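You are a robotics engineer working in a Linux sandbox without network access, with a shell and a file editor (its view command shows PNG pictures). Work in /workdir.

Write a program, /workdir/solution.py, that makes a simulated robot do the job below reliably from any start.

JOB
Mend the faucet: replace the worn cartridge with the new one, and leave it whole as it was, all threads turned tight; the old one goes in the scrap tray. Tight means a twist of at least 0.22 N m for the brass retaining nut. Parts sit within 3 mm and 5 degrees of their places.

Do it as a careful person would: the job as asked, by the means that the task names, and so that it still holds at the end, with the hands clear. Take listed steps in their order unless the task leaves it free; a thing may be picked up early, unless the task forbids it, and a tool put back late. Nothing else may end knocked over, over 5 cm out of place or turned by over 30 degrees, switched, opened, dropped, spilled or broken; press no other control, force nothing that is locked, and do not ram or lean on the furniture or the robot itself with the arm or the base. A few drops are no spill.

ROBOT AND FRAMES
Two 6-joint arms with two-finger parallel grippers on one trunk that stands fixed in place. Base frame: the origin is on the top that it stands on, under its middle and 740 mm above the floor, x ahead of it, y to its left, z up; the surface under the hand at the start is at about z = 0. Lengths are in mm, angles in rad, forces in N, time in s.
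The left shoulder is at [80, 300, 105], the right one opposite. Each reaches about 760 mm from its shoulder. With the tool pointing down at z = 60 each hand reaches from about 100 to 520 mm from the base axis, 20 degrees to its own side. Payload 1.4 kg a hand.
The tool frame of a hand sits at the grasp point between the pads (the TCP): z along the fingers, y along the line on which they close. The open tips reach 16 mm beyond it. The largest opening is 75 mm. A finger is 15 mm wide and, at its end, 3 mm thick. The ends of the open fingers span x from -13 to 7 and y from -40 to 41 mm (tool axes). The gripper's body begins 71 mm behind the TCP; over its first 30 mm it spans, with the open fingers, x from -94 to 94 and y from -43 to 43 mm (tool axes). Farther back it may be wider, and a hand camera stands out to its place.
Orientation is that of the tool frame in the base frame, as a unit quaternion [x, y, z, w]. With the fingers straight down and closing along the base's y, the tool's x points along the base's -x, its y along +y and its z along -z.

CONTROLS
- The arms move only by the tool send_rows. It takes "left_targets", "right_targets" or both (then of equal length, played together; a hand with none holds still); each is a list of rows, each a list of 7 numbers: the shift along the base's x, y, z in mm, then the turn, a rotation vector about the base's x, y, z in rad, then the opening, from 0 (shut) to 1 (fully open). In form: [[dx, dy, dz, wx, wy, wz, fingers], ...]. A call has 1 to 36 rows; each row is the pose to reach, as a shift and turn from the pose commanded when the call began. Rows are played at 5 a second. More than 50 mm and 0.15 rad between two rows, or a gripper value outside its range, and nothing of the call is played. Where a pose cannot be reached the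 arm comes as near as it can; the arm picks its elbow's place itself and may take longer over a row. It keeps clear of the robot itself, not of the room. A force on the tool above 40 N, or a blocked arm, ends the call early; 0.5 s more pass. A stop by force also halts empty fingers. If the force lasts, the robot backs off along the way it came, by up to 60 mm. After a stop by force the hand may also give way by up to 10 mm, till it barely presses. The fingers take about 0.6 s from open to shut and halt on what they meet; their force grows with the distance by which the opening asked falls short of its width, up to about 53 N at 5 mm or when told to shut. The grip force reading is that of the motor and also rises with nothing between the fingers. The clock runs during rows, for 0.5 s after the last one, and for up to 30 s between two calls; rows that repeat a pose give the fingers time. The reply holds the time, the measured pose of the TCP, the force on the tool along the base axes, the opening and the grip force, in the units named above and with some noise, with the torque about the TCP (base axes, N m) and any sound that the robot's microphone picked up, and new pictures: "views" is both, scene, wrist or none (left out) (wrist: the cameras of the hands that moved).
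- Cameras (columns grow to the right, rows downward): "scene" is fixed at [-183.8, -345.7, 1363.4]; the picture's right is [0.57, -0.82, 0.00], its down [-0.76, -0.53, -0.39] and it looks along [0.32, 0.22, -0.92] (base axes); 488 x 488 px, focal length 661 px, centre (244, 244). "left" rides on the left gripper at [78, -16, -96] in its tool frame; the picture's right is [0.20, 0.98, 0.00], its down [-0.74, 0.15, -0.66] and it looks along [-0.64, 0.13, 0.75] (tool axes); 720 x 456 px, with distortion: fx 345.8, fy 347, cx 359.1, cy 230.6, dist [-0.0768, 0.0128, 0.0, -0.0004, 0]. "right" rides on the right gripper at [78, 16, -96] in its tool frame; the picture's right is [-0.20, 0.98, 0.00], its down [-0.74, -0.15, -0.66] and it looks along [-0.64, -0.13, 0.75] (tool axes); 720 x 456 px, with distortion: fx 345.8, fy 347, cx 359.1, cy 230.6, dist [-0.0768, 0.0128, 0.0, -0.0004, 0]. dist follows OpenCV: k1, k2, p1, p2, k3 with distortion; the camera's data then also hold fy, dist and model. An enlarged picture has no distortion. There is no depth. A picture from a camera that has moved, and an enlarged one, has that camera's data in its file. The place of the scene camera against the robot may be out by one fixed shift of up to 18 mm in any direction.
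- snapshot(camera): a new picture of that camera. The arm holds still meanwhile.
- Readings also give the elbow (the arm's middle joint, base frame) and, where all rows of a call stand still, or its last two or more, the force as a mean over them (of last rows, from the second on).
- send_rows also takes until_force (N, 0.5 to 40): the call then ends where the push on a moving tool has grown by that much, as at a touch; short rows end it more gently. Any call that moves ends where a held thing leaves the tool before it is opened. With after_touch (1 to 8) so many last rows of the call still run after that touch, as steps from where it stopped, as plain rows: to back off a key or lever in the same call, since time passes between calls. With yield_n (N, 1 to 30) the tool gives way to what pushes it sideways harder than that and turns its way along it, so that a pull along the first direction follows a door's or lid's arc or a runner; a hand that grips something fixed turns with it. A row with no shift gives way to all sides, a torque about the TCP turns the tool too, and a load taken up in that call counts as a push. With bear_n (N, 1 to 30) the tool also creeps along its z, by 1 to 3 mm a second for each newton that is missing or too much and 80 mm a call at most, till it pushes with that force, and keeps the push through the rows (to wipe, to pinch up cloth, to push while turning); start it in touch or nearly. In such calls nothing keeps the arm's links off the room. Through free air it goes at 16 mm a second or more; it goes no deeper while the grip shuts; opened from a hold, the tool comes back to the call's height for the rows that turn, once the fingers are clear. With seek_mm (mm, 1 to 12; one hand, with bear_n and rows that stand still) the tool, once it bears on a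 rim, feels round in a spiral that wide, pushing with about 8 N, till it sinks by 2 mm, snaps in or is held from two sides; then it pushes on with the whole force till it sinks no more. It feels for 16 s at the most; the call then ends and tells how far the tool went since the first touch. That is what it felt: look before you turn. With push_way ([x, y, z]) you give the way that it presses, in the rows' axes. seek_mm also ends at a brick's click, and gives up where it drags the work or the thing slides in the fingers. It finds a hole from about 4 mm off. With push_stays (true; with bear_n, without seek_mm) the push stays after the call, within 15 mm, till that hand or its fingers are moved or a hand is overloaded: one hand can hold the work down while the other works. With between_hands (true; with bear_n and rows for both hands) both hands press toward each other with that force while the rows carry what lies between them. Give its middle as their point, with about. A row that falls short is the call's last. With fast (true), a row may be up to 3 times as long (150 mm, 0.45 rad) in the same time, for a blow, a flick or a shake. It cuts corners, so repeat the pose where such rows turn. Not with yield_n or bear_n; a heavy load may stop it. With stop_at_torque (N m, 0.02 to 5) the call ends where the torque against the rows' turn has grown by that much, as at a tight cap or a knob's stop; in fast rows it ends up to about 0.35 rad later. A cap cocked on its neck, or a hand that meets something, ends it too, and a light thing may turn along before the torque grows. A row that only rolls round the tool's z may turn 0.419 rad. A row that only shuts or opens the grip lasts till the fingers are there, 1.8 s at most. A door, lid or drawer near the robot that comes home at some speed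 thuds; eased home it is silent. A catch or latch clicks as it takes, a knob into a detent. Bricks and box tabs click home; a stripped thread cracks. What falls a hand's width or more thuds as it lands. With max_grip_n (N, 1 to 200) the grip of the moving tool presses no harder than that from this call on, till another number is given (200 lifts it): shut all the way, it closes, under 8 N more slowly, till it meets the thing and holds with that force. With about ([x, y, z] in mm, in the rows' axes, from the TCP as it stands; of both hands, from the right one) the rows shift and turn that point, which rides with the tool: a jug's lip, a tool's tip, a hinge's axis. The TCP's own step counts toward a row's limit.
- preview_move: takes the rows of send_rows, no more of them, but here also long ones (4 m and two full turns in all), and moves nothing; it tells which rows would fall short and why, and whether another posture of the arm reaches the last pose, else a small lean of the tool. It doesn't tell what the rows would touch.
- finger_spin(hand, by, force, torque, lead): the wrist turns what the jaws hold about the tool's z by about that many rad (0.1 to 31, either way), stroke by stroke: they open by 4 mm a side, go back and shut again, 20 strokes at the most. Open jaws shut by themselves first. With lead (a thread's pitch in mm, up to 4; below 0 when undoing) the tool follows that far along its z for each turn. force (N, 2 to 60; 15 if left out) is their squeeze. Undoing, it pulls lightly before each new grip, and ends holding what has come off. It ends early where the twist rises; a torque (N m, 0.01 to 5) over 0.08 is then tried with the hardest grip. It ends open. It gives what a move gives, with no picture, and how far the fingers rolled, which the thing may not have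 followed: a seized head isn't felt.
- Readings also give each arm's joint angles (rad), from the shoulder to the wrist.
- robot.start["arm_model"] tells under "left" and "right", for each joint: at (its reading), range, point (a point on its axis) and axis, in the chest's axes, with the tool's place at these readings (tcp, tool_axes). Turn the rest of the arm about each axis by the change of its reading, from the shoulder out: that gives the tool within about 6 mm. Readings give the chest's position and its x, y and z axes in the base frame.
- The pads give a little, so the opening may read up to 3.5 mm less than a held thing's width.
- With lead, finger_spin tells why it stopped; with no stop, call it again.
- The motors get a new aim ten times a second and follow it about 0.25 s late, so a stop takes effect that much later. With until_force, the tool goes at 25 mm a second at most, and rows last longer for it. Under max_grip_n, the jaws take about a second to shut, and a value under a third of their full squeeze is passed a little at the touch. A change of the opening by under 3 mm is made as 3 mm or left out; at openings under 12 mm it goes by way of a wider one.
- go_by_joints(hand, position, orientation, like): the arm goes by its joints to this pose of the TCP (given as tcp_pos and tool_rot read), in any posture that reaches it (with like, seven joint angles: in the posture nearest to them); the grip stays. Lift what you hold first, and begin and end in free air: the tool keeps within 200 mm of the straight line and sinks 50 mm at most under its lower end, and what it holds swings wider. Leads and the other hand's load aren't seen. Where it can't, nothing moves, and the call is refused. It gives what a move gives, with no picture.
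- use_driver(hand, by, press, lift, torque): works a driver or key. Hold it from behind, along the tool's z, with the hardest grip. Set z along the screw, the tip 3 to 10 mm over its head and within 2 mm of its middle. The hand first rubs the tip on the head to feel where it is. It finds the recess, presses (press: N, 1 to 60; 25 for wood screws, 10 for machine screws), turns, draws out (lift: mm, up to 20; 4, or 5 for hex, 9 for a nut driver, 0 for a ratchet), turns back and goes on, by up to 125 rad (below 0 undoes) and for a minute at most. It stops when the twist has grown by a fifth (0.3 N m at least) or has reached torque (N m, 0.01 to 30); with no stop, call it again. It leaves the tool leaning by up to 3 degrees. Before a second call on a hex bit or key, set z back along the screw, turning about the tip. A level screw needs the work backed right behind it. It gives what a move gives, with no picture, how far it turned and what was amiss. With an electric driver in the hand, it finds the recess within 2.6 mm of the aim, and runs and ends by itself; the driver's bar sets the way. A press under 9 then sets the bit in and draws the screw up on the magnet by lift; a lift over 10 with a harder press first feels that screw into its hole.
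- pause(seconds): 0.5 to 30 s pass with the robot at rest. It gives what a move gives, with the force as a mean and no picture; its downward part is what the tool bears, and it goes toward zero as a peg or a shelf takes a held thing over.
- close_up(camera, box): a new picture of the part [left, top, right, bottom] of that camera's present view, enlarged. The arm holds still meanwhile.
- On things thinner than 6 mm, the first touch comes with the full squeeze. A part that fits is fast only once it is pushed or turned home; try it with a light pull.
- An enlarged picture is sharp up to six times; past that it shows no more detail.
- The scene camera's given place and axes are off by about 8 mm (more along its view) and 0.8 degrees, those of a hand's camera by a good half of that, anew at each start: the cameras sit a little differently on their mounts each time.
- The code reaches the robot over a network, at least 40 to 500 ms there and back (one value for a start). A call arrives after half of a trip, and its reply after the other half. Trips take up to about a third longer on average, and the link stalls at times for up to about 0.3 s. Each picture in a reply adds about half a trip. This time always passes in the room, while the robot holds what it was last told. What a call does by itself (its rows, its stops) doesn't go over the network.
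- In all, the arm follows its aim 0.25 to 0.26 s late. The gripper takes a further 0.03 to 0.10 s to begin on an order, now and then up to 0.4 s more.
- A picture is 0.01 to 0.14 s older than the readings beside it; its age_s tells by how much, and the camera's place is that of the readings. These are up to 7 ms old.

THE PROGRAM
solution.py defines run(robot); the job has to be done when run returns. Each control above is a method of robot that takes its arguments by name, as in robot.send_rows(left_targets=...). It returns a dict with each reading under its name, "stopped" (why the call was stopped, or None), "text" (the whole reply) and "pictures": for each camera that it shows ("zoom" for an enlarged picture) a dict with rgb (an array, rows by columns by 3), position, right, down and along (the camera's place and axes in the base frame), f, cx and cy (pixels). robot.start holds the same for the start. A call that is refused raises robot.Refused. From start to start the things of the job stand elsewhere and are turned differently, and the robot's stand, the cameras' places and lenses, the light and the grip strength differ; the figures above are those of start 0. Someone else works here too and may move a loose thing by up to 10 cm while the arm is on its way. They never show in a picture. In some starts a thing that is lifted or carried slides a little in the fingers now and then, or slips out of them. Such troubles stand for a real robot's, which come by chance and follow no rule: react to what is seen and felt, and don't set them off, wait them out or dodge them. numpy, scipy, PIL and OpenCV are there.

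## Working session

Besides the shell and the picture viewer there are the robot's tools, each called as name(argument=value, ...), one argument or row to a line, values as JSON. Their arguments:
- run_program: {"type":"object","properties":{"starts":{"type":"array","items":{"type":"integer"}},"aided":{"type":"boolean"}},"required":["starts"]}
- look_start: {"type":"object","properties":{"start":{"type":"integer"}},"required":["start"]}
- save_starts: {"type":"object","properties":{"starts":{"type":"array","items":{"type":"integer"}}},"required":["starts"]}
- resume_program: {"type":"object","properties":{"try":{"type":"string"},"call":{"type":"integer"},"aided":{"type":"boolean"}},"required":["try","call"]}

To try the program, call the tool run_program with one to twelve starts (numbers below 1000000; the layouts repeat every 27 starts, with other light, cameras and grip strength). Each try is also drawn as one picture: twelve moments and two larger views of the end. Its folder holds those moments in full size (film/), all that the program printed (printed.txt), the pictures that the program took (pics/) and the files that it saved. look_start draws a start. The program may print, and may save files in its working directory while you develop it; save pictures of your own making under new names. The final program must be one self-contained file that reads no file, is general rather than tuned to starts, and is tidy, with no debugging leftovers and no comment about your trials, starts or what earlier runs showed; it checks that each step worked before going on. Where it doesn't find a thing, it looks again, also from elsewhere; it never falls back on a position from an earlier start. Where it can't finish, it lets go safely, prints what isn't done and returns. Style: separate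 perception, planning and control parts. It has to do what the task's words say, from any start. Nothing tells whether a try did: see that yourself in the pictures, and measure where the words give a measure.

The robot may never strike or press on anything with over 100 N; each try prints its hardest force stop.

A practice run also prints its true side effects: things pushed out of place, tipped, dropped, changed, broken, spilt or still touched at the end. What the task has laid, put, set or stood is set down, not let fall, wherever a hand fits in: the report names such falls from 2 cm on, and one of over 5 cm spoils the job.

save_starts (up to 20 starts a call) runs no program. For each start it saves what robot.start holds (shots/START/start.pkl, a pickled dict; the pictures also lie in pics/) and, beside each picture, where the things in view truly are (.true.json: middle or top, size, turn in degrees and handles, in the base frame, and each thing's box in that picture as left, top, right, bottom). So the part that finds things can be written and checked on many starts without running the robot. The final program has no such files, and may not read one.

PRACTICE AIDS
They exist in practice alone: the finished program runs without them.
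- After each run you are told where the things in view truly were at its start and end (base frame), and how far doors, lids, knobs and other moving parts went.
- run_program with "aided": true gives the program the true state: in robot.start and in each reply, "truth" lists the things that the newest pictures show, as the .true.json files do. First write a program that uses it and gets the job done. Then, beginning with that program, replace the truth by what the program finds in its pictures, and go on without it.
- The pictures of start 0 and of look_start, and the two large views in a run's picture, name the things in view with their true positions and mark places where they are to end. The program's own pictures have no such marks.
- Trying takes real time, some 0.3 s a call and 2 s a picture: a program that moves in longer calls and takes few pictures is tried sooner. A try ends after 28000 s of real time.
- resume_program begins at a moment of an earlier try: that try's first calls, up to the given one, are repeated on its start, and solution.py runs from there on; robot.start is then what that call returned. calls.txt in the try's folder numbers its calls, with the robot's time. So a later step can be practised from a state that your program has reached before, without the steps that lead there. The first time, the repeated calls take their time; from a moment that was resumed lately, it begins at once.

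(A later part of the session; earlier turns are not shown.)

```bash
cd /workdir; cat src/e_chain.py src/f_plan.py; cat dev/dbg.py; cat dev/lib.py
```

```text
# ============================================================================
# Planning: kinematics, calibration, grips, routes and parking places
# ============================================================================

class Chain:
    """An arm with a turning base, three pitch joints and a wrist that tilts and rolls.

    `offsets` are what the joints' true angles differ from their readings. The methods
    take and give readings, and poses of where the tool truly is.
    """

    def __init__(self, model, chest):
        used = [i for i, axis in enumerate(model["axis"]) if any(axis)]
        self.zero, self.limits, points, axes = (np.array(model[k])[used] for k in ("at", "range", "point", "axis"))
        self.points, self.axes = carry(chest, points), unit(axes) @ chest[:3, :3].T
        self.tool = chest @ frame(model["tcp"], model["tool_axes"])
        self.offsets = np.zeros(6)
        hanging = np.array([0, *self.zero[1:3], np.pi - self.zero[1:3].sum(), np.pi / 2, 0])
        self.zero, (self.points, self.axes, self.tool) = hanging, self.unfold(hanging)
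        self.base = self.points[0] * (1, 1, 0)
        self.wrist = np.array([*self.points[5, :2], self.points[4, 2]])

    def unfold(self, angles):
        """Points and axes of the joints, and the tool's pose, at these true angles."""
        motion, points, axes = np.eye(4), [], []
        for point, axis, angle in zip(self.points, self.axes, angles - self.zero):
            points.append(carry(motion, point))
            axes.append(motion[:3, :3] @ axis)
            motion = motion @ turn(axis * angle, point)
        return np.array(points), np.array(axes), motion @ self.tool

    def fold(self, pose):
        """The true angles that put the tool at this pose; NaN where it is too far."""
        motion = pose @ inverse(self.tool)
        out = carry(motion, self.wrist) - self.points[0]
        r = turn(-Z * bearing(out)) @ motion
        pitch, tilt, roll = np.arctan2(r[0, 2], r[2, 2]), -np.arcsin(r[1, 2]), np.arctan2(r[1, 0], r[1, 1])
        first, upper, fore, last = (complex(x, -z) for x, _, z in np.diff([*self.points[:4], self.wrist], axis=0))
        span = complex(np.hypot(*out[:2]), -out[2]) - first - last * np.exp(1j * pitch)
        cosine = (abs(span) ** 2 - abs(upper) ** 2 - abs(fore) ** 2) / (2 * abs(upper * fore))
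        if abs(cosine) > 1:
            return np.full(6, np.nan)
        elbow = np.arccos(cosine) - np.angle(fore / upper)
        shoulder = np.angle(span / (upper + fore * np.exp(1j * elbow)))
        turns = [bearing(out), shoulder, elbow, wrap(pitch - shoulder - elbow), tilt, roll]
        return self.zero + turns * np.sign(self.axes.sum(1))

    def pose_at(self, joints):
        return self.unfold(joints + self.offsets)[2]

    def joints_for(self, pose):
        return self.fold(pose) - self.offsets

    def jacobian(self, joints, point):
        points, axes, _ = self.unfold(joints + self.offsets)
        return np.vstack([np.cross(axes, point - points).T, axes.T])

    def margin(self, pose):
        """How far the joints stay from their limits at this pose."""
        joints = self.joints_for(pose)
        return np.nan_to_num(min(*(joints - self.limits[:, 0]), *(self.limits[:, 1] - joints)), nan=-1)

    def outward(self, point):
        return bearing(point - self.base)

    def within_reach(self, pose, pivot=(0, 0, 0)):
        """The pose, leaning outward about a point of the tool by as little as the wrist needs."""
        axis = heading(self.outward(carry(pose @ inverse(self.tool), self.wrist)) - np.pi / 2)
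        for lean in np.arange(0, 1.2, 0.005):
            leaning = turn(axis * lean, carry(pose, pivot)) @ pose
            if self.joints_for(leaning)[3] <= self.limits[3, 1] - 0.03:
                return leaning
        raise Trouble("a pose is out of reach")


def hand_pose(position, facing, lean=0.0):
    """The hand with its camera looking toward `facing` and its tips leaning that way by `lean`."""
    return shift(position) @ turn(Z * facing) @ turn(Y * (np.pi - lean))


def facing_of(tool):
    return bearing(tool[:3, 1]) - np.pi / 2


PAD = np.array([0.0, 0.0, 10.0])     # where the pads take hold, in the tool frame
HAND_BALLS = np.array([(82, 16, -104, 26), (82, -16, -104, 26), (0, 0, -110, 45), (0, 0, -180, 45),
                       (-58, 42, -56, 12), (-58, -42, -56, 12), (0, 42, -54, 12), (0, -42, -54, 12)])
TRAVEL_HEIGHT = 215


class Grip:
    """A way to hold a part: the tool's pose in the part's frame, and the width between the pads."""

    def __init__(self, height, facing, lean, width):
        self.tool = hand_pose(Z * height, facing, lean) @ shift(-PAD)
        self.width, self.cost = width, abs(lean)


def upright_grips(part):
    return [Grip(part.tips + 5 * np.cos(lean) + 7.5 * np.sin(lean), facing, lean, part.width)
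            for lean in np.array([0, 4, 8, 12, 16, 20, 25, 30, 35, 40]) * DEG for facing in part.facings]


def tipping_grips(part):
    """Grips on a lying cartridge's neck that also suit it standing."""
    return [Grip(127.5, facing, -54 * DEG, part.width) for facing in ALL_ROUND]


def flat_grips():
    """Grips from above on a lying cartridge's body."""
    return [Grip(101, facing, lean, 32.6) for facing in ALL_ROUND for lean in (-np.pi / 2, np.pi / 2)]


def obstacles_for(world, part=None):
    return [([NOZZLE], world.faucet.pose), ([POLE], HOME), *world.bodies(without=[part])]


def clearance(tool, obstacles):
    """The gap between the hand, without its fingertips, and the table or an obstacle."""
    centres = carry(tool, HAND_BALLS[:, :3])
    gaps = [centres[:, 2]]
    for solids, pose in obstacles:
        local = carry(inverse(pose), centres)
        gaps += [solid.distance(local) for solid in solids]
    return (np.min(gaps, 0) - HAND_BALLS[:, 3]).min()


def strain(chain, tool, lift, obstacles):
    """How awkward it is to go straight up from this pose; infinite where it cannot be done."""
    tools = [tool, raised(tool, lift)]
    if abs(tool[2, 1]) > 0.2 or (margin := min(map(chain.margin, tools))) < 0.06:
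        return np.inf
    if (gap := min(clearance(each, obstacles) for each in tools)) < 5:
        return np.inf
    return 0.1 * abs(chain.joints_for(tool)[5]) + 2 * max(0.12 - margin, 0) + 0.01 * max(25 - gap, 0)


def choose_grip(chain, part, grips, goals, obstacles):
    """The easiest (grip, goal) by which the arm brings the part to one of the goals, or None."""
    def cost(grip, pose):
        return strain(chain, pose @ grip.tool, part.gates[-1], obstacles)

    best, least = None, np.inf
    for start, grip in sorted(((grip.cost + cost(grip, part.pose), grip) for grip in grips), key=lambda e: e[0]):
        if start >= least:
            break
        for rank, goal in enumerate(goals):
            total = start + cost(grip, goal) + 0.1 * rank / len(goals)
            if total < least:
                best, least = (grip, goal), total
    return best


def free_places(world, chain, part, rest):
    """Poses of the part on bare table near the arm, the roomiest first."""
    side = GRID[..., 1] * np.sign(chain.base[1])
    free = ~world.table.taken & (side > 40) & (side < 580)
    for other in world.parts:
        if other.carrier is world.table and other is not part:
            for solid in other.solids:
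                free &= np.linalg.norm((GRID - carry(other.pose, solid.middle))[..., :2], axis=2) > 38
    room = CELL * cv2.distanceTransform(np.pad(free, 1).astype(np.uint8), cv2.DIST_L2, 5)[1:-1, 1:-1]
    _, patches = cv2.connectedComponents((room > 12).astype(np.uint8))
    ahead = (np.abs(GRID - chain.base - 220 * X) < (100, 130, 1)).all(-1)
    out = np.linalg.norm(GRID - chain.base, axis=2)
    usable = np.isin(patches, patches[ahead & (room > 12)]) & (room > 32) & (out > 180) & (out < 430)
    score = np.where(usable, np.minimum(room, 75) - 0.1 * np.abs(out - 260), -np.inf)
    score -= 0.03 * np.linalg.norm(GRID - place(world.faucet.pose), axis=2)
    poses = []
    while len(poses) < 100 and np.isfinite(score.max()):
        spot = GRID[np.unravel_index(score.argmax(), score.shape)]
        score[np.linalg.norm(GRID - spot, axis=2) < 40] = -np.inf
        for pose in turns_of(shift(spot), ALL_ROUND):
            cells = (carry(pose @ rest, [solid.middle for solid in part.solids]) - GRID[0, 0])[:, :2] / CELL
            if sample(room, cells[None]).min() > 28:
                poses.append(pose @ rest)
    return poses


def plan_turn_over(world, chain, part):
    """(grip, goal) that stands a lying cartridge up, or else lays it so that this can be done next."""
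    obstacles, grips = obstacles_for(world, part), tipping_grips(part)
    plan = choose_grip(chain, part, grips, free_places(world, chain, part, part.rest), obstacles)
    if plan:
        return plan
    lying = shift(17 * Z) @ turn(Y * np.pi / 2) @ shift(-110 * Z)
    goals = [goal for goal in free_places(world, chain, part, lying)
             if any(strain(chain, goal @ grip.tool, part.gates[-1], obstacles) < np.inf
                    and chain.margin(goal @ grip.tool) > 0.25 for grip in grips)]
    return choose_grip(chain, part, flat_grips(), goals, obstacles)


def turning_pose(part, facing):
    """The hand straight above a part on the faucet, to turn it."""
    return hand_pose(carry(part.pose, Z * (part.tips + 5.5)), facing) @ shift(-PAD)


def turning_range(chain, part, obstacles):
    """The widest range of facings through which the hand can turn a part on the faucet."""
    facings = chain.outward(part.middle) + np.arange(-105, 106, 5) * DEG
    blocked = [-1, *np.flatnonzero([clearance(turning_pose(part, f), obstacles) < 12 for f in facings]), len(facings)]
    widest = np.argmax(np.diff(blocked))
    if blocked[widest + 1] - blocked[widest] < 15:
        raise Trouble(f"there is no room to turn the {part.name}")
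    return facings[blocked[widest] + 1], facings[blocked[widest + 1] - 1]


def route(start, end):
    """Poses that lead up from the start, and down to the end, from above everything."""
    def column(pose):
        rise = max(TRAVEL_HEIGHT - pose[2, 3], 0)
        return [raised(pose, lift) for lift in np.linspace(0, rise, int(np.ceil(rise / 35)) + 1)]

    return column(start)[1:] + column(end)[::-1]


def overview_pose(chain, azimuth, out, sense):
    """The hand high up with its camera looking down on the table beside it."""
    return hand_pose(chain.base + out * heading(azimuth) + 225 * Z, azimuth + sense * np.pi / 2, -25 * DEG)


# ---- development logging -------------------------------------------------
import pickle, json, os, time, builtins, traceback
D = dict(n=0, t=0.0, truth=None, fits=[], calls=[], job=None)
LOGF = open("log.txt", "w")
CFG = json.load(open("/workdir/dev/cfg.json"))
def fmt(v, n=1): return "[" + " ".join(f"{x:.{n}f}" for x in np.ravel(v)) + "]"
def print(*a): LOGF.write(f"{D['n']} t={D['t']:.0f} " + " ".join(map(str, a)) + "\n"); LOGF.flush()
def dfmt(a, b): return fmt(difference(a, b) * [1, 1, 1, 57.3, 57.3, 57.3])
class Spy:
    def __init__(s, r): s.r, s.start, s.Refused = r, r.start, r.Refused
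    def __getattr__(s, name):
        def call(**k):
            r = getattr(s.r, name)(**k); D["n"] += 1; D["t"] = r.get("t", D["t"])
            if r.get("truth"): D["truth"] = r["truth"]
            for p in r.get("pictures", {}).values(): p["n"] = D["n"]
            odd = [l for l in r["text"].split("\n") if not l.startswith(("left_", "right_", "chest", "t:")) and "joints allow" not in l]
            if odd and name not in ("snapshot", "close_up"): print("    !", name, " | ".join(odd)[:300])
            D["calls"].append((D["n"], name, {a: b for a, b in r.items() if a not in ("pictures", "text")}))
            return r
        return call
def wrapm(cls, name, after):
    f = getattr(cls, name)
    def g(s, *a, **k):
        out = f(s, *a, **k); after(s, out, *a, **k); return out
    setattr(cls, name, g)
wrapm(View, "__init__", lambda s, o, p: setattr(s, "n", p.get("n", 0)))
def sname(solids):
    return "+".join(n for n in ("FAUCET", "CARTRIDGE", "NUT", "DOME", "LEVER") if globals()[n][0] in solids)
def after_locate(s, out, solids, guesses, reach, depth, spread, others=(), tries=3):
    D["last"] = out
    D["fits"].append(dict(solids=sname(solids), guesses=guesses, reach=reach, depth=depth, spread=spread, others=[(sname(a), b) for a, b in others],
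                          views=[(v.n, v.pose) for v in s.views], tool=s.tool, opening=s.opening, out=out, truth=D["truth"], side=int(s.camera.chain.base[1] > 0)))
    if D["job"].hands and len(D["job"].hands[0].world.parts) and reach != 12:
        m = shift(Z * 130 if SLAB in solids else middle_of(solids))
        print("      fit", sname(solids), "r%d" % reach, "%.2f" % out[1], dfmt(out[0] @ m, guesses[len(guesses) // 2 if reach == 36 else 0] @ m))
wrapm(Sight, "locate", after_locate)
TN = {"lever": "faucet lever", "dome": "chrome dome", "nut": "brass retaining nut"}
def truth(part):
    T = {t["name"]: t for t in D["truth"] or []}; t = T.get(TN.get(part.name, part.name))
    return t and f"T {t['centre']} yaw {t['yaw']} tilt {t['tilt']} z {t['foot_top_z']}"
wrapm(World, "see", lambda s, o, part, sight: print("    see", part.name, o, fmt(part.middle), "tilt %.0f" % (tilt_of(part.pose) / DEG), truth(part) or ""))
wrapm(World, "gauge", lambda s, o, part, sight: print("    gauge", part.name, "lift %.1f yaw %.1f" % (o[0], o[1] / DEG), truth(part) or ""))
wrapm(Arm, "settle", lambda s, o, pose: print("    settle", dfmt(s.pose, s.chain.within_reach(pose, s.pivot)), "sag", fmt(s.sag * 1e3)))
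wrapm(Arm, "slide", lambda s, o, pose, step=6, push=0: print("    slide z=%.1f" % pose[2, 3], "push", push, dfmt(s.pose, s.chain.within_reach(pose, s.pivot)), "f", fmt(s.reply[s.side + "_ft_force"], 0)))
wrapm(Arm, "travel", lambda s, o, pose: print("    travel", s.side, fmt(place(pose), 0), dfmt(s.pose, s.chain.within_reach(pose, s.pivot))))
wrapm(Arm, "shut", lambda s, o, w: print("    shut", w, s.opening, s.reply[s.side + "_gripper_force"]))
wrapm(Arm, "roll", lambda s, o, a: print("    roll %.3f" % a, "twist", s.twist, "j6 %.3f" % s.joints[5]))
wrapm(Handler, "stroke", lambda s, o, part, *a, **k: print("    stroke", o, "lift %.1f" % part.lift, "twist", s.arm.twist, "open", s.arm.opening, dfmt(s.arm.pose, turning_pose(part, a[1]))))
wrapm(Handler, "press_home", lambda s, o, part: print("    pressed f", fmt(s.arm.reply[s.arm.side + "_ft_force"], 0), "lift", fmt((inverse(s.world.faucet.pose) @ part.pose @ shift(Z * 140))[:3, 3] - Z * 140)))
wrapm(Handler, "meet_faucet", lambda s, o: print("  offsets", fmt(s.arm.chain.offsets / DEG), fmt(place(s.world.faucet.steady))))
def before(cls, name, text):
    f = getattr(cls, name)
    def g(s, *a, **k):
        print(" ", name, text(s, *a, **k)); return f(s, *a, **k)
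    setattr(cls, name, g)
before(Handler, "hover", lambda s, part, grip: f"{s.arm.side} {part.name} lean {grip.cost / DEG:.0f}")
before(Handler, "take", lambda s, part, grip: part.name)
before(Handler, "set_down", lambda s, part, goal: f"{part.name} {fmt(place(goal @ inverse(part.rest)), 0)}")
before(Handler, "line_up", lambda s, part, yaw, lift, tol, nudge: f"{part.name} {lift} nudge {fmt(nudge)}")
before(Handler, "search", lambda s, part: part.name)
ARMF = ("aim", "aim_known", "sag", "fingers", "held_width", "pivot", "retired")
def dump_state(job, index):
    w = job.world
    if not w or not w.new.carrier: return
    who = [w.faucet, w.table, *job.arms]
    S = dict(index=index, arms=[dict({k: getattr(a, k) for k in ARMF}, offsets=a.chain.offsets, cam={k: v for k, v in vars(a.camera).items() if k != "chain"}) for a in job.arms],
             faucet={k: v for k, v in vars(w.faucet).items() if k != "chains"}, taken=w.table.taken, tray=w.tray, parts=[(who.index(p.carrier), p.local) for p in w.parts],
             start={k: v for k, v in D["start"].items() if k in ("arm_model", "chest position", "chest axes")})
    pickle.dump(S, open(f"state_{D['n']}.pkl", "wb"))
def load_state(robot, S):
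    reply = robot.start; robot.start = dict(pickle.load(open("/workdir/shots/0/start.pkl", "rb")), **S["start"]); D["start"] = robot.start
    job = Job(robot); job.world = w = World.__new__(World)
    for a, s in zip(job.arms, S["arms"]):
        a.chain.offsets = s.pop("offsets"); vars(a.camera).update(s.pop("cam")); vars(a).update(s); a.read(robot.pause(seconds=0.5))
    w.faucet = Faucet([a.chain for a in job.arms], HOME); vars(w.faucet).update(S["faucet"]); w.table, w.tray = Table(S["taken"]), S["tray"]
    who = [w.faucet, w.table, *job.arms]
    w.parts = w.lever, w.dome, w.nut, w.worn, w.new = [K(n, who[i], l) for K, n, (i, l) in zip((Lever, Dome, Nut, Cartridge, Cartridge), ("lever", "dome", "nut", "worn cartridge", "new cartridge"), S["parts"])]
    job.hands = [Handler(a, w) for a in job.arms]
    return job
_run, _Job = run, Job
def run(robot):
    global Job
    robot = Spy(robot); D["start"] = robot.start; t0 = time.time(); first = 0
    if "arm_model" in robot.start and robot.start.get("t", 0) < 1: job = _Job(robot)
    else:
        S = pickle.load(open(CFG["state"], "rb")); D["n"] = int(CFG["state"].split("_")[-1][:-4]); job = load_state(robot, S); first = S["index"]
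    D["job"] = job; steps = job.steps()[first:CFG.get("last", 99)]; job.steps = lambda: list(steps); att = job.attempt; done = []
    def attempt(step):
        dump_state(job, first + len(done)); att(step); done.append(1)
    job.attempt = attempt; Job = lambda robot: job
    try: _run(robot)
    except Exception: print(traceback.format_exc())
    if len(done) < len(steps):
        with suppress(Exception):
            robot.snapshot(camera="scene"); robot.close_up(camera="scene", box=[150, 150, 488, 488])
    pickle.dump({k: D[k] for k in ("fits", "calls")}, open("log.pkl", "wb"))
    L = open("log.txt").read()
    builtins.print(f"{len(done)}/{len(steps)} troubles {L.count('Trouble:')} t={D['t']:.0f} real {time.time() - t0:.0f}")
import glob,json,pickle,time,os
for _f in sorted(glob.glob('/workdir/src/[a-h]_*.py')): exec(compile(open(_f).read(),_f,'exec'))
from PIL import Image
np.set_printoptions(precision=2,suppress=True,linewidth=200)
def picture(path):
    d=json.load(open(path.replace('.png','.json')));d['rgb']=np.array(Image.open(path).convert('RGB'));return d
def load(path,fix=np.eye(4)):
    v=View(picture(path));v.pose=fix@v.given;return v
def save(im,path='/workdir/v.png'): cv2.imwrite(path,im[...,::-1])
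def overlay(view,bodies,others=(),k=1,gamma=.7,crop=None):
    im=cv2.resize((255*(view.rgb/255.)**gamma).astype(np.uint8),None,fx=k,fy=k,interpolation=cv2.INTER_CUBIC)
    cols=[(0,255,0),(255,0,255),(0,255,255),(255,255,0)]
    for i,(s,p) in enumerate(bodies):
        m=carry_marks(p,visible_marks(s,p,view.eye,[b for j,b in enumerate(bodies) if j!=i]+list(others)))
        for u in view.project(m[:,:3]):
            if view.shows(u): cv2.circle(im,tuple((((u+.5)*k-.5)*16).round().astype(int)),12,cols[i%4],-1,cv2.LINE_AA,4)
    return im
def tile(ims,cols,scale=1):
    h=max(i.shape[0] for i in ims);w=max(i.shape[1] for i in ims)
    ims=[cv2.copyMakeBorder(i,0,h-i.shape[0],0,w-i.shape[1],0) for i in ims];ims+=[ims[0]*0]*(-len(ims)%cols)
    im=np.vstack([np.hstack(ims[i:i+cols]) for i in range(0,len(ims),cols)])
    return im if scale==1 else cv2.resize(im,None,fx=scale,fy=scale,interpolation=cv2.INTER_AREA)
def start(s): return pickle.load(open(f'/workdir/shots/{s}/start.pkl','rb'))
def tool_of(r,h):
    T=shift(r[h+'_tcp_pos']);T[:3,:3]=Rotation.from_quat(r[h+'_tool_rot']).as_matrix();return T
def truth_of(s):
    T={}
    for c in('scene','left','right'):
        for t in json.load(open(f'/workdir/shots/{s%27}/pics/000_{c}.true.json'))['things']: T.setdefault(t['name'],t)
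    f=T['old kitchen faucet'];a=np.radians(f['yaw']);T['F']=shift(np.array(f['centre'])*[1,1,0])@turn(Z*a)@shift([72.5,-40,0])
    return T
```

```bash
cd /workdir; cut -c1-190 runs/024_start0/log.txt
```

```text
1 t=1     slide z=170.0 push 0 [1.0 0.3 -2.1 0.3 0.3 -0.2] f [2 -0 -0]
2 t=6     travel right [180 -508 225] [0.3 0.6 -1.2 0.3 0.2 0.1]
4 t=8     travel right [268 -420 225] [2.0 0.1 -1.1 0.5 0.0 0.6]
6 t=10     travel right [300 -300 225] [0.4 1.2 0.1 0.1 -0.0 0.6]
8 t=12     travel right [268 -180 225] [-1.7 0.7 -0.5 0.5 0.3 0.2]
10 t=14     travel right [180 -92 225] [-0.9 -0.5 -0.4 0.2 -0.2 0.3]
12 t=17     travel right [271 -415 215] [0.4 0.8 -2.1 0.5 0.5 0.1]
13 t=19     slide z=170.0 push 0 [-2.0 -0.1 -1.5 -0.1 0.8 0.1] f [2 -1 2]
14 t=24     travel left [180 508 225] [-1.4 -0.8 -1.4 -0.5 0.2 -0.1]
16 t=26     travel left [268 420 225] [-0.3 1.7 2.3 0.3 -0.6 0.6]
18 t=28     travel left [300 300 225] [-0.3 -0.9 -3.6 -0.4 0.6 0.1]
20 t=29     travel left [268 180 225] [-0.8 -1.3 1.3 -0.4 -0.3 -0.0]
22 t=31     travel left [180 92 225] [-0.2 -2.2 0.9 0.1 0.2 -0.4]
24 t=34     travel left [271 415 215] [-0.6 0.6 0.4 -0.4 0.1 -0.1]
25 t=42     travel left [188 -145 222] [-1.5 -4.2 2.8 -0.7 -0.1 0.2]
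26 t=42       fit FAUCET+CARTRIDGE+DOME+LEVER r36 0.51 [2.4 -15.2 8.7 0.1 -3.1 -8.1]
27 t=45     travel left [188 -168 222] [1.0 0.1 -1.3 -0.0 -0.0 -0.0]
28 t=45       fit FAUCET+CARTRIDGE+DOME+LEVER r36 0.81 [0.6 -0.1 4.8 -1.8 -1.7 0.8]
29 t=50     travel left [214 -157 222] [0.3 1.0 -6.4 1.1 0.1 0.0]
30 t=50       fit FAUCET+CARTRIDGE+DOME+LEVER r36 0.78 [0.5 -2.4 4.4 -0.8 -0.7 -0.0]
30 t=50   offsets [-2.3 0.4 1.4 0.8 -2.1 3.3] [200.1 -164.7 0.0]
31 t=56     travel left [271 415 215] [-2.8 0.0 -1.8 0.0 0.6 0.1]
32 t=59     travel right [189 -175 222] [-0.8 1.5 -0.4 0.8 0.5 1.4]
33 t=59       fit FAUCET+CARTRIDGE+DOME+LEVER r36 0.79 [2.5 -4.6 0.1 0.1 0.3 0.3]
34 t=63     travel right [212 -177 222] [-0.9 -0.9 -0.9 -0.3 -0.1 -0.1]
35 t=63       fit FAUCET+CARTRIDGE+DOME+LEVER r36 0.82 [2.7 -0.7 2.3 0.0 0.5 0.1]
36 t=68     travel right [193 -155 222] [1.0 -0.4 -1.5 -0.4 0.1 -0.1]
37 t=68       fit FAUCET+CARTRIDGE+DOME+LEVER r36 0.85 [-1.0 1.9 0.1 0.2 0.0 -0.2]
37 t=68   offsets [-1.9 0.7 -0.5 -1.7 1.1 0.4] [206.1 -163.0 0.0]
37 t=68 Done: survey the table.
37 t=68 Done: stand the new cartridge up.
37 t=68   hover right lever lean 12
38 t=73     travel right [204 -163 213] [-1.3 -0.9 -1.6 -0.4 0.3 0.2]
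40 t=73       fit FAUCET+CARTRIDGE+DOME+LEVER r8 0.86 [-0.5 -0.7 0.1 0.2 0.3 0.2]
40 t=73     see lever True [206.0 -163.7 162.9] tilt 0 T [158.0, -162.0, 155.0] yaw -83.0 tilt 0 z [144.0, 167.0]
40 t=73   take lever
43 t=76       fit FAUCET+CARTRIDGE+DOME+LEVER r8 0.83 [-0.5 -0.2 0.1 0.4 0.3 -0.1]
43 t=76     see lever True [205.8 -163.5 162.9] tilt 0 T [158.0, -162.0, 155.0] yaw -83.0 tilt 0 z [144.0, 167.0]
44 t=79     settle [-1.5 -1.5 -2.9 -0.2 0.5 0.1] sag [-1.5 -2.4 0.5 -1.5 -1.9 -1.9]
46 t=79       fit FAUCET+CARTRIDGE+DOME+LEVER r8 0.81 [-0.3 -0.2 0.2 0.3 0.2 -0.1]
46 t=79     see lever True [205.8 -163.5 163.0] tilt 0 T [158.0, -162.0, 155.0] yaw -83.0 tilt 0 z [144.0, 167.0]
47 t=83     settle [-0.5 -0.6 -1.5 -0.4 0.2 -0.2] sag [-0.8 -0.8 2.8 -0.9 -0.1 0.3]
49 t=83       fit FAUCET+CARTRIDGE+DOME+LEVER r8 0.83 [-0.7 0.4 0.4 0.2 0.2 0.1]
49 t=83     see lever True [205.4 -163.1 163.1] tilt 0 T [158.0, -162.0, 155.0] yaw -83.0 tilt 0 z [144.0, 167.0]
50 t=86     settle [-0.6 0.6 -0.2 -0.2 0.1 0.1] sag [2.0 1.2 1.9 0.3 0.5 1.7]
51 t=87     shut 34.6 35.0 53.4
52 t=89     ! send_rows heard: pop
52 t=89     slide z=186.3 push 0 [2.1 1.1 -4.2 -0.8 0.7 0.1] f [-0 1 -2]
52 t=89   set_down lever [236 -492 0]
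53 t=93     travel right [234 -486 57] [-3.8 0.6 -1.4 0.4 0.8 0.1]
55 t=93       fit LEVER r10 0.83 [0.6 0.6 -0.8 -2.4 -3.1 0.3]
55 t=93     see lever True [230.8 -485.9 53.8] tilt 14 T [223.0, -446.0, 40.0] yaw -163.0 tilt 13 z [17.0, 63.0]
56 t=96     slide z=27.5 push 0 [-2.7 2.5 -4.9 0.5 0.8 0.1] f [-1 0 -1]
57 t=97     slide z=21.5 push 0 [-2.4 1.8 0.1 0.7 0.5 -0.1] f [0 0 6]
58 t=99     slide z=15.5 push 0 [-1.1 1.6 5.0 0.5 0.4 0.1] f [-1 -0 8]
61 t=102     slide z=70.9 push 0 [0.7 -0.4 -0.1 -0.1 -0.2 0.0] f [2 1 -2]
63 t=102       fit LEVER r30 0.87 [-1.7 0.7 2.2 -0.4 1.0 -0.3]
63 t=102     see lever True [232.0 -485.7 22.0] tilt 11 T [224.0, -444.0, 9.0] yaw -164.0 tilt 10 z [-12.0, 29.0]
63 t=102 Done: take the lever off.
63 t=102   hover right dome lean 4
64 t=108     travel right [205 -164 184] [0.5 0.6 -2.4 -0.3 0.3 -0.0]
66 t=108       fit FAUCET+CARTRIDGE+DOME r8 0.83 [-0.1 -0.7 -0.2 0.1 0.3 0.2]
66 t=108     see dome True [205.8 -163.9 128.6] tilt 0 T [191.0, -158.0, 129.0] yaw -83.0 tilt 0 z [115.0, 143.0]
66 t=108   take dome
69 t=111       fit FAUCET+CARTRIDGE+DOME r8 0.79 [-0.1 0.1 0.6 0.3 0.2 0.0]
69 t=111     see dome True [205.8 -163.1 129.3] tilt 0 T [191.0, -158.0, 129.0] yaw -83.0 tilt 0 z [115.0, 143.0]
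70 t=114     settle [0.1 -0.8 0.4 -0.0 -0.1 0.1] sag [1.3 -0.6 2.3 0.9 1.3 -0.4]
71 t=116     shut 48.4 48.8 52.8
72 t=119     ! send_rows heard: pop
72 t=119     slide z=186.7 push 0 [0.7 -0.4 -0.0 0.2 0.0 -0.0] f [-0 -0 -1]
72 t=119   set_down dome [424 -252 0]
73 t=122     travel right [423 -251 54] [-0.5 -1.3 -0.2 -0.1 0.0 -0.5]
75 t=122       fit DOME r10 0.69 [0.5 0.9 -1.4 0.1 0.1 -0.0]
75 t=122     see dome True [424.0 -252.7 47.6] tilt 0 T [414.0, -238.0, 53.0] yaw -134.0 tilt 0 z [38.0, 67.0]
76 t=125     slide z=25.6 push 0 [-1.3 0.4 -0.5 0.1 0.3 -0.1] f [2 0 1]
77 t=126     slide z=19.6 push 0 [-1.3 -1.0 0.4 0.1 0.2 0.2] f [-0 0 -0]
78 t=128     slide z=13.6 push 0 [-1.4 0.6 1.5 0.1 0.2 -0.1] f [-1 -0 4]
79 t=129     slide z=7.6 push 0 [-1.3 -0.8 7.5 0.1 0.2 -0.2] f [0 1 8]
82 t=133     slide z=65.5 push 0 [1.1 -0.1 -4.0 0.0 0.2 0.0] f [-0 0 0]
84 t=133       fit DOME r30 0.73 [-0.5 -0.4 1.7 -0.2 -0.2 -0.0]
84 t=133     see dome True [422.1 -253.2 10.1] tilt 0 T [412.0, -239.0, 14.0] yaw -134.0 tilt 0 z [0.0, 28.0]
84 t=133 Done: take the dome off.
85 t=137     travel right [206 -163 190] [-0.6 3.2 -1.3 0.2 0.3 0.4]
87 t=137       fit FAUCET+CARTRIDGE r8 0.84 [-0.1 -0.3 -0.2 0.1 0.1 0.2]
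87 t=137     see nut True [205.8 -163.5 125.3] tilt 0 T [191.0, -158.0, 122.0] yaw -83.0 tilt 0 z [111.0, 133.0]
87 t=137       fit NUT r0 0.84 [-0.4 -0.4 1.1 0.0 -0.0 -0.0]
87 t=137     gauge nut lift 1.1 yaw -0.0 T [191.0, -158.0, 122.0] yaw -83.0 tilt 0 z [111.0, 133.0]
90 t=140       fit FAUCET+CARTRIDGE r8 0.81 [-0.2 -0.3 0.0 0.3 0.1 0.0]
90 t=140     see nut True [205.6 -163.5 126.7] tilt 0 T [191.0, -158.0, 122.0] yaw -83.0 tilt 0 z [111.0, 133.0]
91 t=144     settle [0.7 1.0 -0.3 0.2 0.0 -0.2] sag [0.5 1.4 1.0 -0.6 -0.3 0.5]
93 t=147     shut 31.4 31.2 52.8
94 t=150     stroke False lift 2.0 twist -0.06 open 31.2 [-0.9 3.0 0.9 1.3 0.1 0.2]
98 t=156     shut 31.4 31.4 53.3
99 t=159     stroke False lift 2.7 twist -0.03 open 31.2 [-0.9 2.9 0.8 1.1 0.2 0.2]
103 t=165     shut 31.4 31.4 53.1
104 t=168     stroke False lift 3.5 twist -0.03 open 31.4 [-1.0 2.4 0.9 1.0 0.2 -0.0]
108 t=174     shut 31.4 31.2 53.1
109 t=176     stroke False lift 4.2 twist -0.07 open 31.2 [-1.6 2.8 1.1 0.8 0.1 0.1]
110 t=178     slide z=155.4 push 0 [0.2 -0.2 -9.4 -1.1 0.8 -0.1] f [1 -4 -12]
114 t=184     shut 31.4 31.4 53.0
115 t=186     stroke False lift 5.0 twist -0.06 open 31.4 [-1.0 2.7 0.7 1.3 -0.0 0.3]
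116 t=188     slide z=155.7 push 0 [-0.1 -0.4 -9.7 -1.0 0.8 -0.2] f [0 -3 -10]
120 t=194     shut 31.4 31.4 52.8
121 t=197     stroke False lift 5.7 twist -0.05 open 31.4 [-0.9 3.2 0.6 1.3 0.1 0.1]
122 t=198     slide z=156.3 push 0 [-0.6 -0.5 -9.7 -1.2 0.9 -0.1] f [1 -3 -10]
126 t=204     shut 31.4 31.4 53.0
127 t=207     stroke False lift 6.5 twist -0.07 open 31.4 [-0.5 2.8 1.3 1.1 -0.1 0.2]
128 t=208     slide z=157.8 push 0 [-0.8 -0.8 -9.8 -0.6 0.6 -0.1] f [2 -1 -16]
132 t=214     shut 31.4 31.4 53.0
133 t=217     stroke False lift 7.2 twist -0.04 open 31.2 [-1.0 2.7 1.0 1.2 0.1 0.3]
134 t=218     slide z=158.2 push 0 [-0.4 -0.3 -0.4 0.5 -0.1 -0.2] f [1 1 -2]
135 t=220     slide z=197.0 push 0 [-1.3 -1.2 -1.4 0.3 0.2 0.0] f [-0 -0 -2]
135 t=220   set_down nut [400 -500 0]
136 t=227     travel right [402 -502 65] [-2.0 -1.4 4.0 -0.3 -0.3 -0.3]
138 t=227       fit NUT r10 0.84 [-1.5 -0.8 1.0 -0.5 1.1 -0.6]
138 t=227     see nut True [396.3 -502.4 54.5] tilt 1 T [397.0, -489.0, 54.0] yaw 121.0 tilt 1 z [43.0, 65.0]
139 t=230     slide z=34.0 push 0 [-1.3 -0.7 -0.1 -0.2 0.4 0.0] f [0 -1 0]
140 t=231     slide z=28.0 push 0 [-1.2 -0.3 -1.5 0.1 0.2 -0.1] f [1 -0 0]
141 t=232     slide z=22.0 push 0 [-0.7 -0.1 3.9 -0.1 0.1 0.0] f [2 -2 5]
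144 t=236     slide z=76.5 push 0 [1.1 -1.1 -3.4 0.1 0.1 -0.1] f [-0 -0 -1]
146 t=236       fit NUT r30 0.88 [-2.0 -1.0 0.9 -0.6 0.8 0.4]
146 t=236     see nut True [397.2 -501.1 12.4] tilt 1 T [399.0, -487.0, 11.0] yaw 122.0 tilt 0 z [0.0, 22.0]
146 t=236 Done: unscrew the nut.
147 t=240     travel right [271 -415 215] [-0.6 0.6 1.5 -0.2 -0.3 -0.2]
147 t=240   hover left worn cartridge lean 25
148 t=245     travel left [204 -160 191] [-3.8 4.5 -2.7 0.9 0.4 -0.1]
150 t=245       fit FAUCET+CARTRIDGE r8 0.79 [-0.2 0.7 1.0 -0.7 -0.5 0.2]
150 t=245     see worn cartridge True [205.3 -161.9 126.9] tilt 1 T [191.0, -158.0, 117.0] yaw -83.0 tilt 0 z [77.0, 156.0]
150 t=245   take worn cartridge
153 t=248       fit FAUCET+CARTRIDGE r8 0.77 [0.7 2.8 0.2 -0.6 -0.6 0.3]
153 t=248     see worn cartridge True [205.7 -159.9 126.6] tilt 1 T [191.0, -158.0, 117.0] yaw -83.0 tilt 0 z [77.0, 156.0]
154 t=252     settle [-0.5 1.7 -6.5 0.8 0.3 -0.0] sag [-0.2 1.3 0.5 -2.8 -0.6 -0.3]
156 t=252       fit FAUCET+CARTRIDGE r8 0.77 [-1.5 1.0 0.3 -0.5 -0.5 -0.0]
156 t=252     see worn cartridge True [203.7 -160.2 126.5] tilt 1 T [191.0, -158.0, 117.0] yaw -83.0 tilt 0 z [77.0, 156.0]
157 t=255     settle [-0.3 1.1 -1.7 0.4 0.1 -0.1] sag [-0.1 2.0 2.5 -1.4 -0.6 -1.1]
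159 t=255       fit FAUCET+CARTRIDGE r8 0.76 [-0.3 0.5 0.4 -0.4 -0.4 0.0]
159 t=255     see worn cartridge True [204.3 -160.1 126.5] tilt 1 T [191.0, -158.0, 117.0] yaw -83.0 tilt 0 z [77.0, 156.0]
160 t=258     settle [-1.0 0.9 -0.6 0.3 0.0 0.0] sag [1.1 2.4 2.6 1.5 0.5 -0.0]
160 t=258 Trouble: the fingers do not get to the worn cartridge.
162 t=260   hover left worn cartridge lean 25
163 t=262     travel left [203 -156 192] [0.2 1.7 0.5 -0.3 0.0 -0.0]
165 t=262       fit FAUCET+CARTRIDGE r8 0.79 [1.8 0.4 0.4 -0.3 -0.3 0.2]
165 t=262     see worn cartridge True [205.9 -159.9 126.5] tilt 0 T [191.0, -158.0, 117.0] yaw -83.0 tilt 0 z [77.0, 156.0]
165 t=262   take worn cartridge
168 t=265       fit FAUCET+CARTRIDGE r8 0.77 [0.6 1.0 0.2 -0.3 -0.4 0.2]
168 t=265     see worn cartridge True [205.1 -159.2 126.3] tilt 0 T [191.0, -158.0, 117.0] yaw -83.0 tilt 0 z [77.0, 156.0]
169 t=269     settle [0.3 -0.6 -1.1 -0.0 -0.0 0.2] sag [1.1 3.2 4.0 -1.1 1.5 1.8]
171 t=269       fit FAUCET+CARTRIDGE r8 0.77 [-1.4 0.3 -0.0 -0.3 -0.3 -0.1]
171 t=269     see worn cartridge True [203.1 -159.6 126.1] tilt 0 T [191.0, -158.0, 117.0] yaw -83.0 tilt 0 z [77.0, 156.0]
172 t=272     settle [-0.3 0.1 -0.1 0.1 0.1 -0.0] sag [1.3 4.2 2.4 0.8 1.2 2.0]
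173 t=273     shut 22.7 22.4 53.0
174 t=276     slide z=197.1 push 0 [-0.1 1.4 4.2 -0.6 -0.1 -0.1] f [-1 1 -1]
175 t=280     travel left [265 208 225] [-2.3 1.7 -0.1 0.3 -0.0 -0.0]
177 t=284     travel left [180 508 225] [-1.4 1.4 -0.3 0.1 0.4 -0.0]
179 t=286     travel left [268 420 225] [-2.2 1.5 -1.4 0.1 -0.0 0.3]
181 t=288     travel left [300 300 225] [0.5 -0.2 0.9 -0.3 -0.0 0.6]
183 t=290     travel left [268 180 225] [3.6 0.6 0.5 0.1 -0.5 0.2]
185 t=291     travel left [180 92 225] [-1.1 -1.3 1.1 -0.4 -0.4 -0.3]
186 t=291 Trouble: the scrap tray is not to be seen.
187 t=293     slide z=250.2 push 0 [0.7 0.6 0.3 0.1 -0.5 0.2] f [0 -1 -1]
187 t=293   set_down worn cartridge [216 116 0]
188 t=297     travel left [213 119 99] [-1.2 -0.1 -0.2 0.0 -0.0 -0.2]
190 t=297       fit CARTRIDGE r10 0.71 [-1.5 0.7 1.5 0.9 0.7 0.0]
190 t=297     see worn cartridge True [213.2 117.2 85.0] tilt 1 T [215.0, 115.0, 77.0] yaw -60.0 tilt 1 z [37.0, 116.0]
191 t=300     slide z=67.6 push 0 [-1.2 2.1 -0.4 0.5 0.3 0.1] f [-0 -1 2]
192 t=301     slide z=61.6 push 0 [-1.6 0.1 0.2 0.0 0.2 -0.3] f [-0 0 2]
193 t=303     slide z=55.6 push 0 [1.3 -1.4 5.8 -0.4 -0.3 0.0] f [-2 -1 5]
196 t=306     slide z=111.8 push 0 [1.3 -0.1 3.4 -0.4 -0.5 -0.1] f [-0 -0 -1]
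198 t=306       fit CARTRIDGE r30 0.72 [-7.0 -3.1 -1.0 6.7 -7.9 0.1]
198 t=306     see worn cartridge True [210.6 111.1 47.0] tilt 10 T [213.0, 109.0, 38.0] yaw -60.0 tilt 10 z [-4.0, 80.0]
200 t=309   hover left worn cartridge lean 0
201 t=313     travel left [209 110 110] [-1.0 -1.1 1.5 -0.5 0.1 -0.3]
203 t=313       fit CARTRIDGE r30 0.69 [0.5 -2.9 2.0 -0.4 0.5 0.0]
203 t=313     see worn cartridge True [211.1 108.2 49.0] tilt 10 T [213.0, 109.0, 38.0] yaw -60.0 tilt 10 z [-4.0, 80.0]
203 t=313   take worn cartridge
206 t=316       fit CARTRIDGE r30 0.70 [1.1 0.2 -1.5 0.1 -0.0 0.0]
206 t=316     see worn cartridge True [212.2 108.3 47.6] tilt 10 T [213.0, 109.0, 38.0] yaw -60.0 tilt 10 z [-4.0, 80.0]
207 t=320     settle [-1.0 -1.2 8.4 -0.7 0.0 -0.3] sag [3.0 1.2 -0.6 3.8 -1.8 0.0]
209 t=320       fit CARTRIDGE r30 0.71 [0.0 0.1 0.4 0.1 0.0 0.0]
209 t=320     see worn cartridge True [212.3 108.4 48.0] tilt 10 T [213.0, 109.0, 38.0] yaw -60.0 tilt 10 z [-4.0, 80.0]
210 t=323     settle [-1.0 -1.3 7.5 -1.0 0.0 -0.4] sag [4.1 -1.8 -3.6 6.8 -4.8 -3.0]
212 t=323       fit CARTRIDGE r30 0.71 [0.3 0.1 -0.1 0.0 0.0 0.0]
212 t=323     see worn cartridge True [212.5 108.4 47.8] tilt 10 T [213.0, 109.0, 38.0] yaw -60.0 tilt 10 z [-4.0, 80.0]
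213 t=327     settle [-1.1 -1.2 7.7 -1.1 0.0 -0.3] sag [4.8 -4.8 -6.6 9.8 -7.8 -5.3]
213 t=327 Trouble: the fingers do not get to the worn cartridge.
215 t=329 Stopped: the fingers do not get to the worn cartridge. Not done: put the worn cartridge in the tray, put the new cartridge in, seat the new cartridge, put the nut on, tighten the n
216 t=334     travel left [271 415 215] [-0.2 4.3 -1.8 0.5 0.4 0.5]
```

```bash
cd /workdir; cat mont.py; ls runs/024_start0/pics | head -80 | tr '\n' ' '; rm -f v.png; python3 mont.py v.png 3 0.7 runs/024_start0/pics/17[5-9]*.png runs/024_start0/pics/18[0-7]*.png runs/024_start0/pics/21[2-3]*.png runs/024_start0/pics/21[7-9]*.png
```

```text
import sys
from PIL import Image
def mont(files,out,cols=3,scale=1.0):
    ims=[Image.open(f).convert('RGB') for f in files]
    if scale!=1: ims=[i.resize((int(i.width*scale),int(i.height*scale)),Image.LANCZOS) for i in ims]
    w=max(i.width for i in ims);h=max(i.height for i in ims)
    W=Image.new('RGB',(w*cols,h*((len(ims)+cols-1)//cols)))
    for k,i in enumerate(ims): W.paste(i,(w*(k%cols),h*(k//cols)))
    W.save(out)
if __name__=='__main__':
    mont(sys.argv[4:],sys.argv[1],int(sys.argv[2]),float(sys.argv[3]))
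000_left.json 000_left.png 000_right.json 000_right.png 000_scene.json 000_scene.png 004_right.json 004_right.png 006_right.json 006_right.png 008_right.json 008_right.png 011_right.json 011_right.png 013_right.json 013_right.png 019_left.json 019_left.png 021_left.json 021_left.png 023_left.json 023_left.png 026_left.json 026_left.png 028_left.json 028_left.png 033_left.json 033_left.png 035_left.json 035_left.png 038_left.json 038_left.png 042_right.json 042_right.png 045_right.json 045_right.png 048_right.json 048_right.png 050_right.json 050_right.png 051_zoom.json 051_zoom.png 054_right.json 054_right.png 055_zoom.json 055_zoom.png 058_right.json 058_right.png 059_zoom.json 059_zoom.png 061_right.json 061_right.png 062_zoom.json 062_zoom.png 069_right.json 069_right.png 070_zoom.json 070_zoom.png 078_right.json 078_right.png 079_zoom.json 079_zoom.png 082_right.json 082_right.png 083_zoom.json 083_zoom.png 085_right.json 085_right.png 086_zoom.json 086_zoom.png 093_right.json 093_right.png 094_zoom.json 094_zoom.png 103_right.json 103_right.png 104_zoom.json 104_zoom.png 107_right.json 107_right.png 
```

View /workdir/v.png

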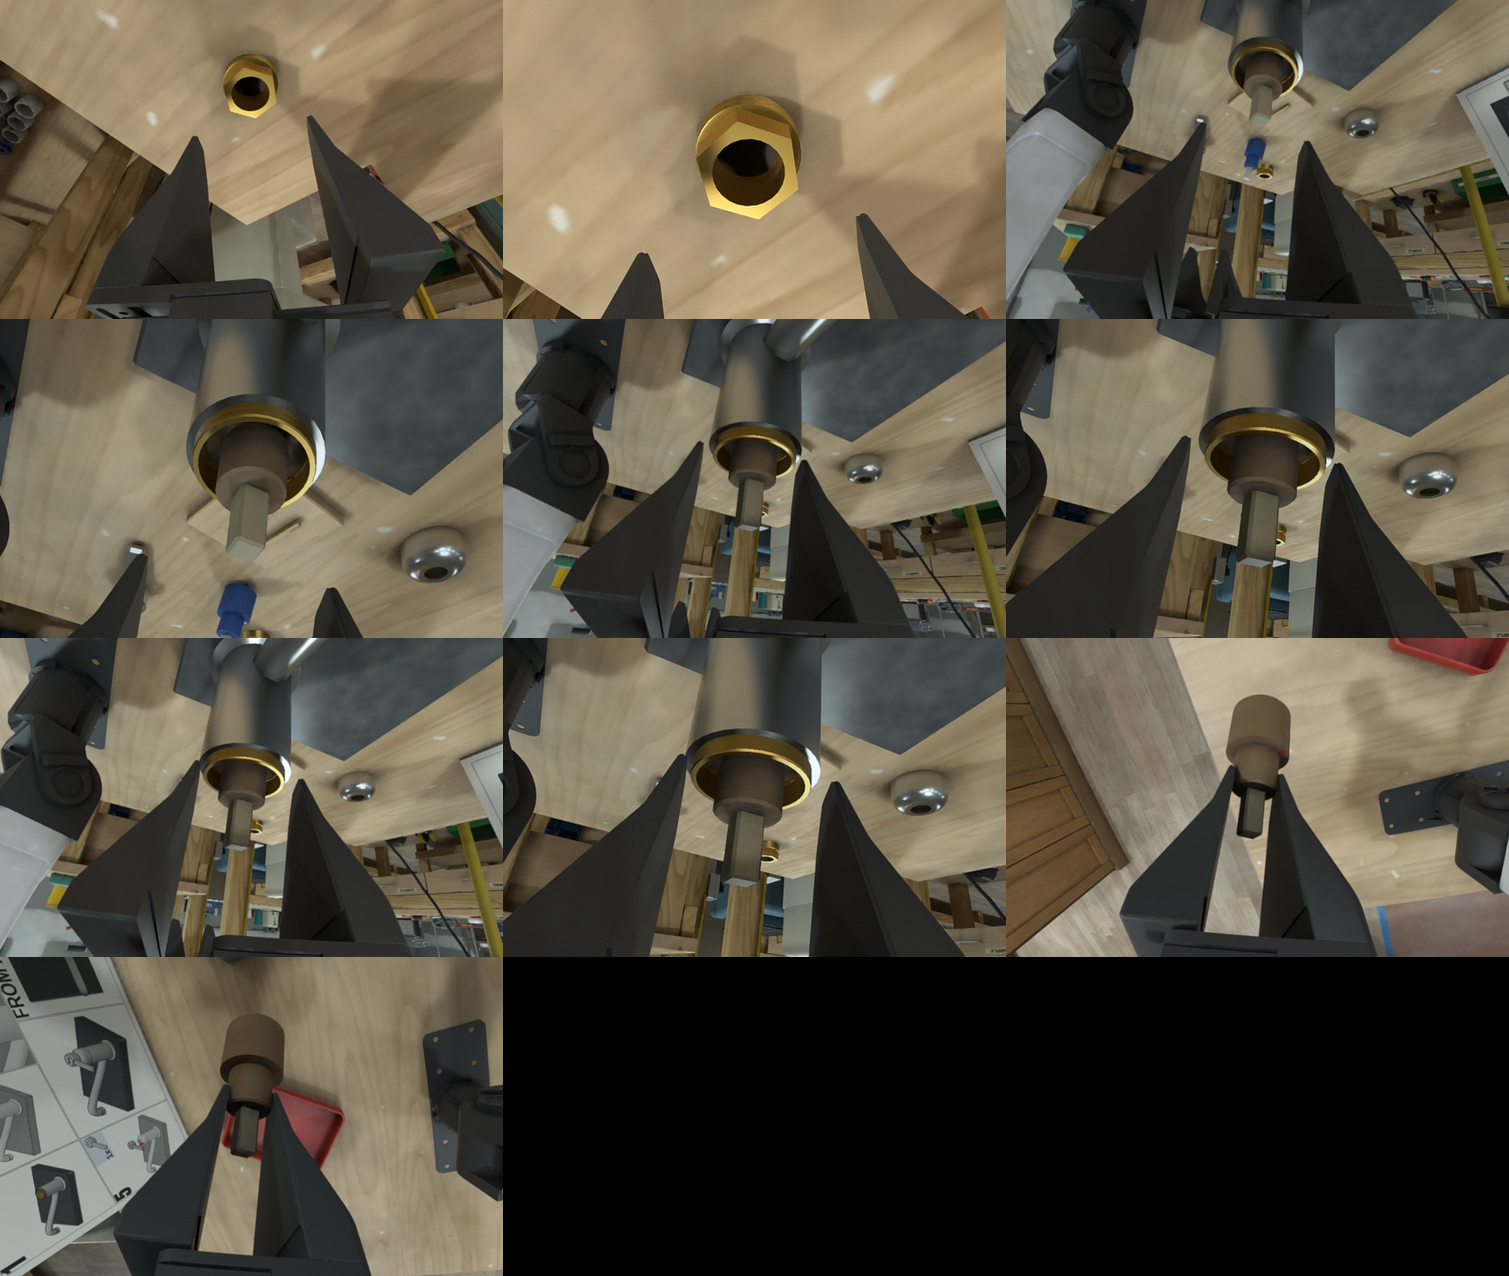

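```bash
cd /workdir; head -24 runs/024_start0/calls.txt | cut -c1-150; tail -8 runs/024_start0/calls.txt | cut -c1-150; ls runs/024_start0; ls runs/024_start0/pics | grep png | tail -32 | tr '\n' ' '
```

```text
1 1.4 s send_rows
2 6.5 s send_rows
3 6.7 s snapshot
4 8.5 s send_rows
5 8.7 s snapshot
6 10.4 s send_rows
7 10.6 s snapshot
8 12.3 s send_rows
9 12.4 s snapshot
10 14.2 s send_rows
11 14.3 s snapshot
12 17.3 s send_rows
13 18.8 s send_rows
14 23.9 s send_rows
15 24.0 s snapshot
16 25.7 s send_rows
17 25.9 s snapshot
18 27.6 s send_rows
19 27.7 s snapshot
20 29.4 s send_rows
21 29.6 s snapshot
22 31.3 s send_rows
23 31.4 s snapshot
24 34.5 s send_rows
211 323.5 s snapshot
212 323.7 s close_up
213 326.9 s send_rows
214 327.7 s send_rows
215 328.8 s send_rows
216 334.1 s send_rows
217 334.2 s snapshot
218 334.4 s close_up
calls.txt
film
film.png
log.pkl
log.txt
pics
printed.txt
solution.py
state_146.pkl
state_37.pkl
state_63.pkl
state_84.pkl
183_left.png 184_zoom.png 186_left.png 187_zoom.png 190_left.png 191_zoom.png 196_left.png 197_zoom.png 199_left.png 200_zoom.png 203_left.png 204_zoom.png 209_left.png 212_left.png 214_left.png 216_left.png 218_left.png 220_left.png 223_left.png 224_zoom.png 232_left.png 233_zoom.png 237_left.png 238_zoom.png 241_left.png 242_zoom.png 244_left.png 245_zoom.png 247_left.png 248_zoom.png 254_scene.png 255_zoom.png 
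```

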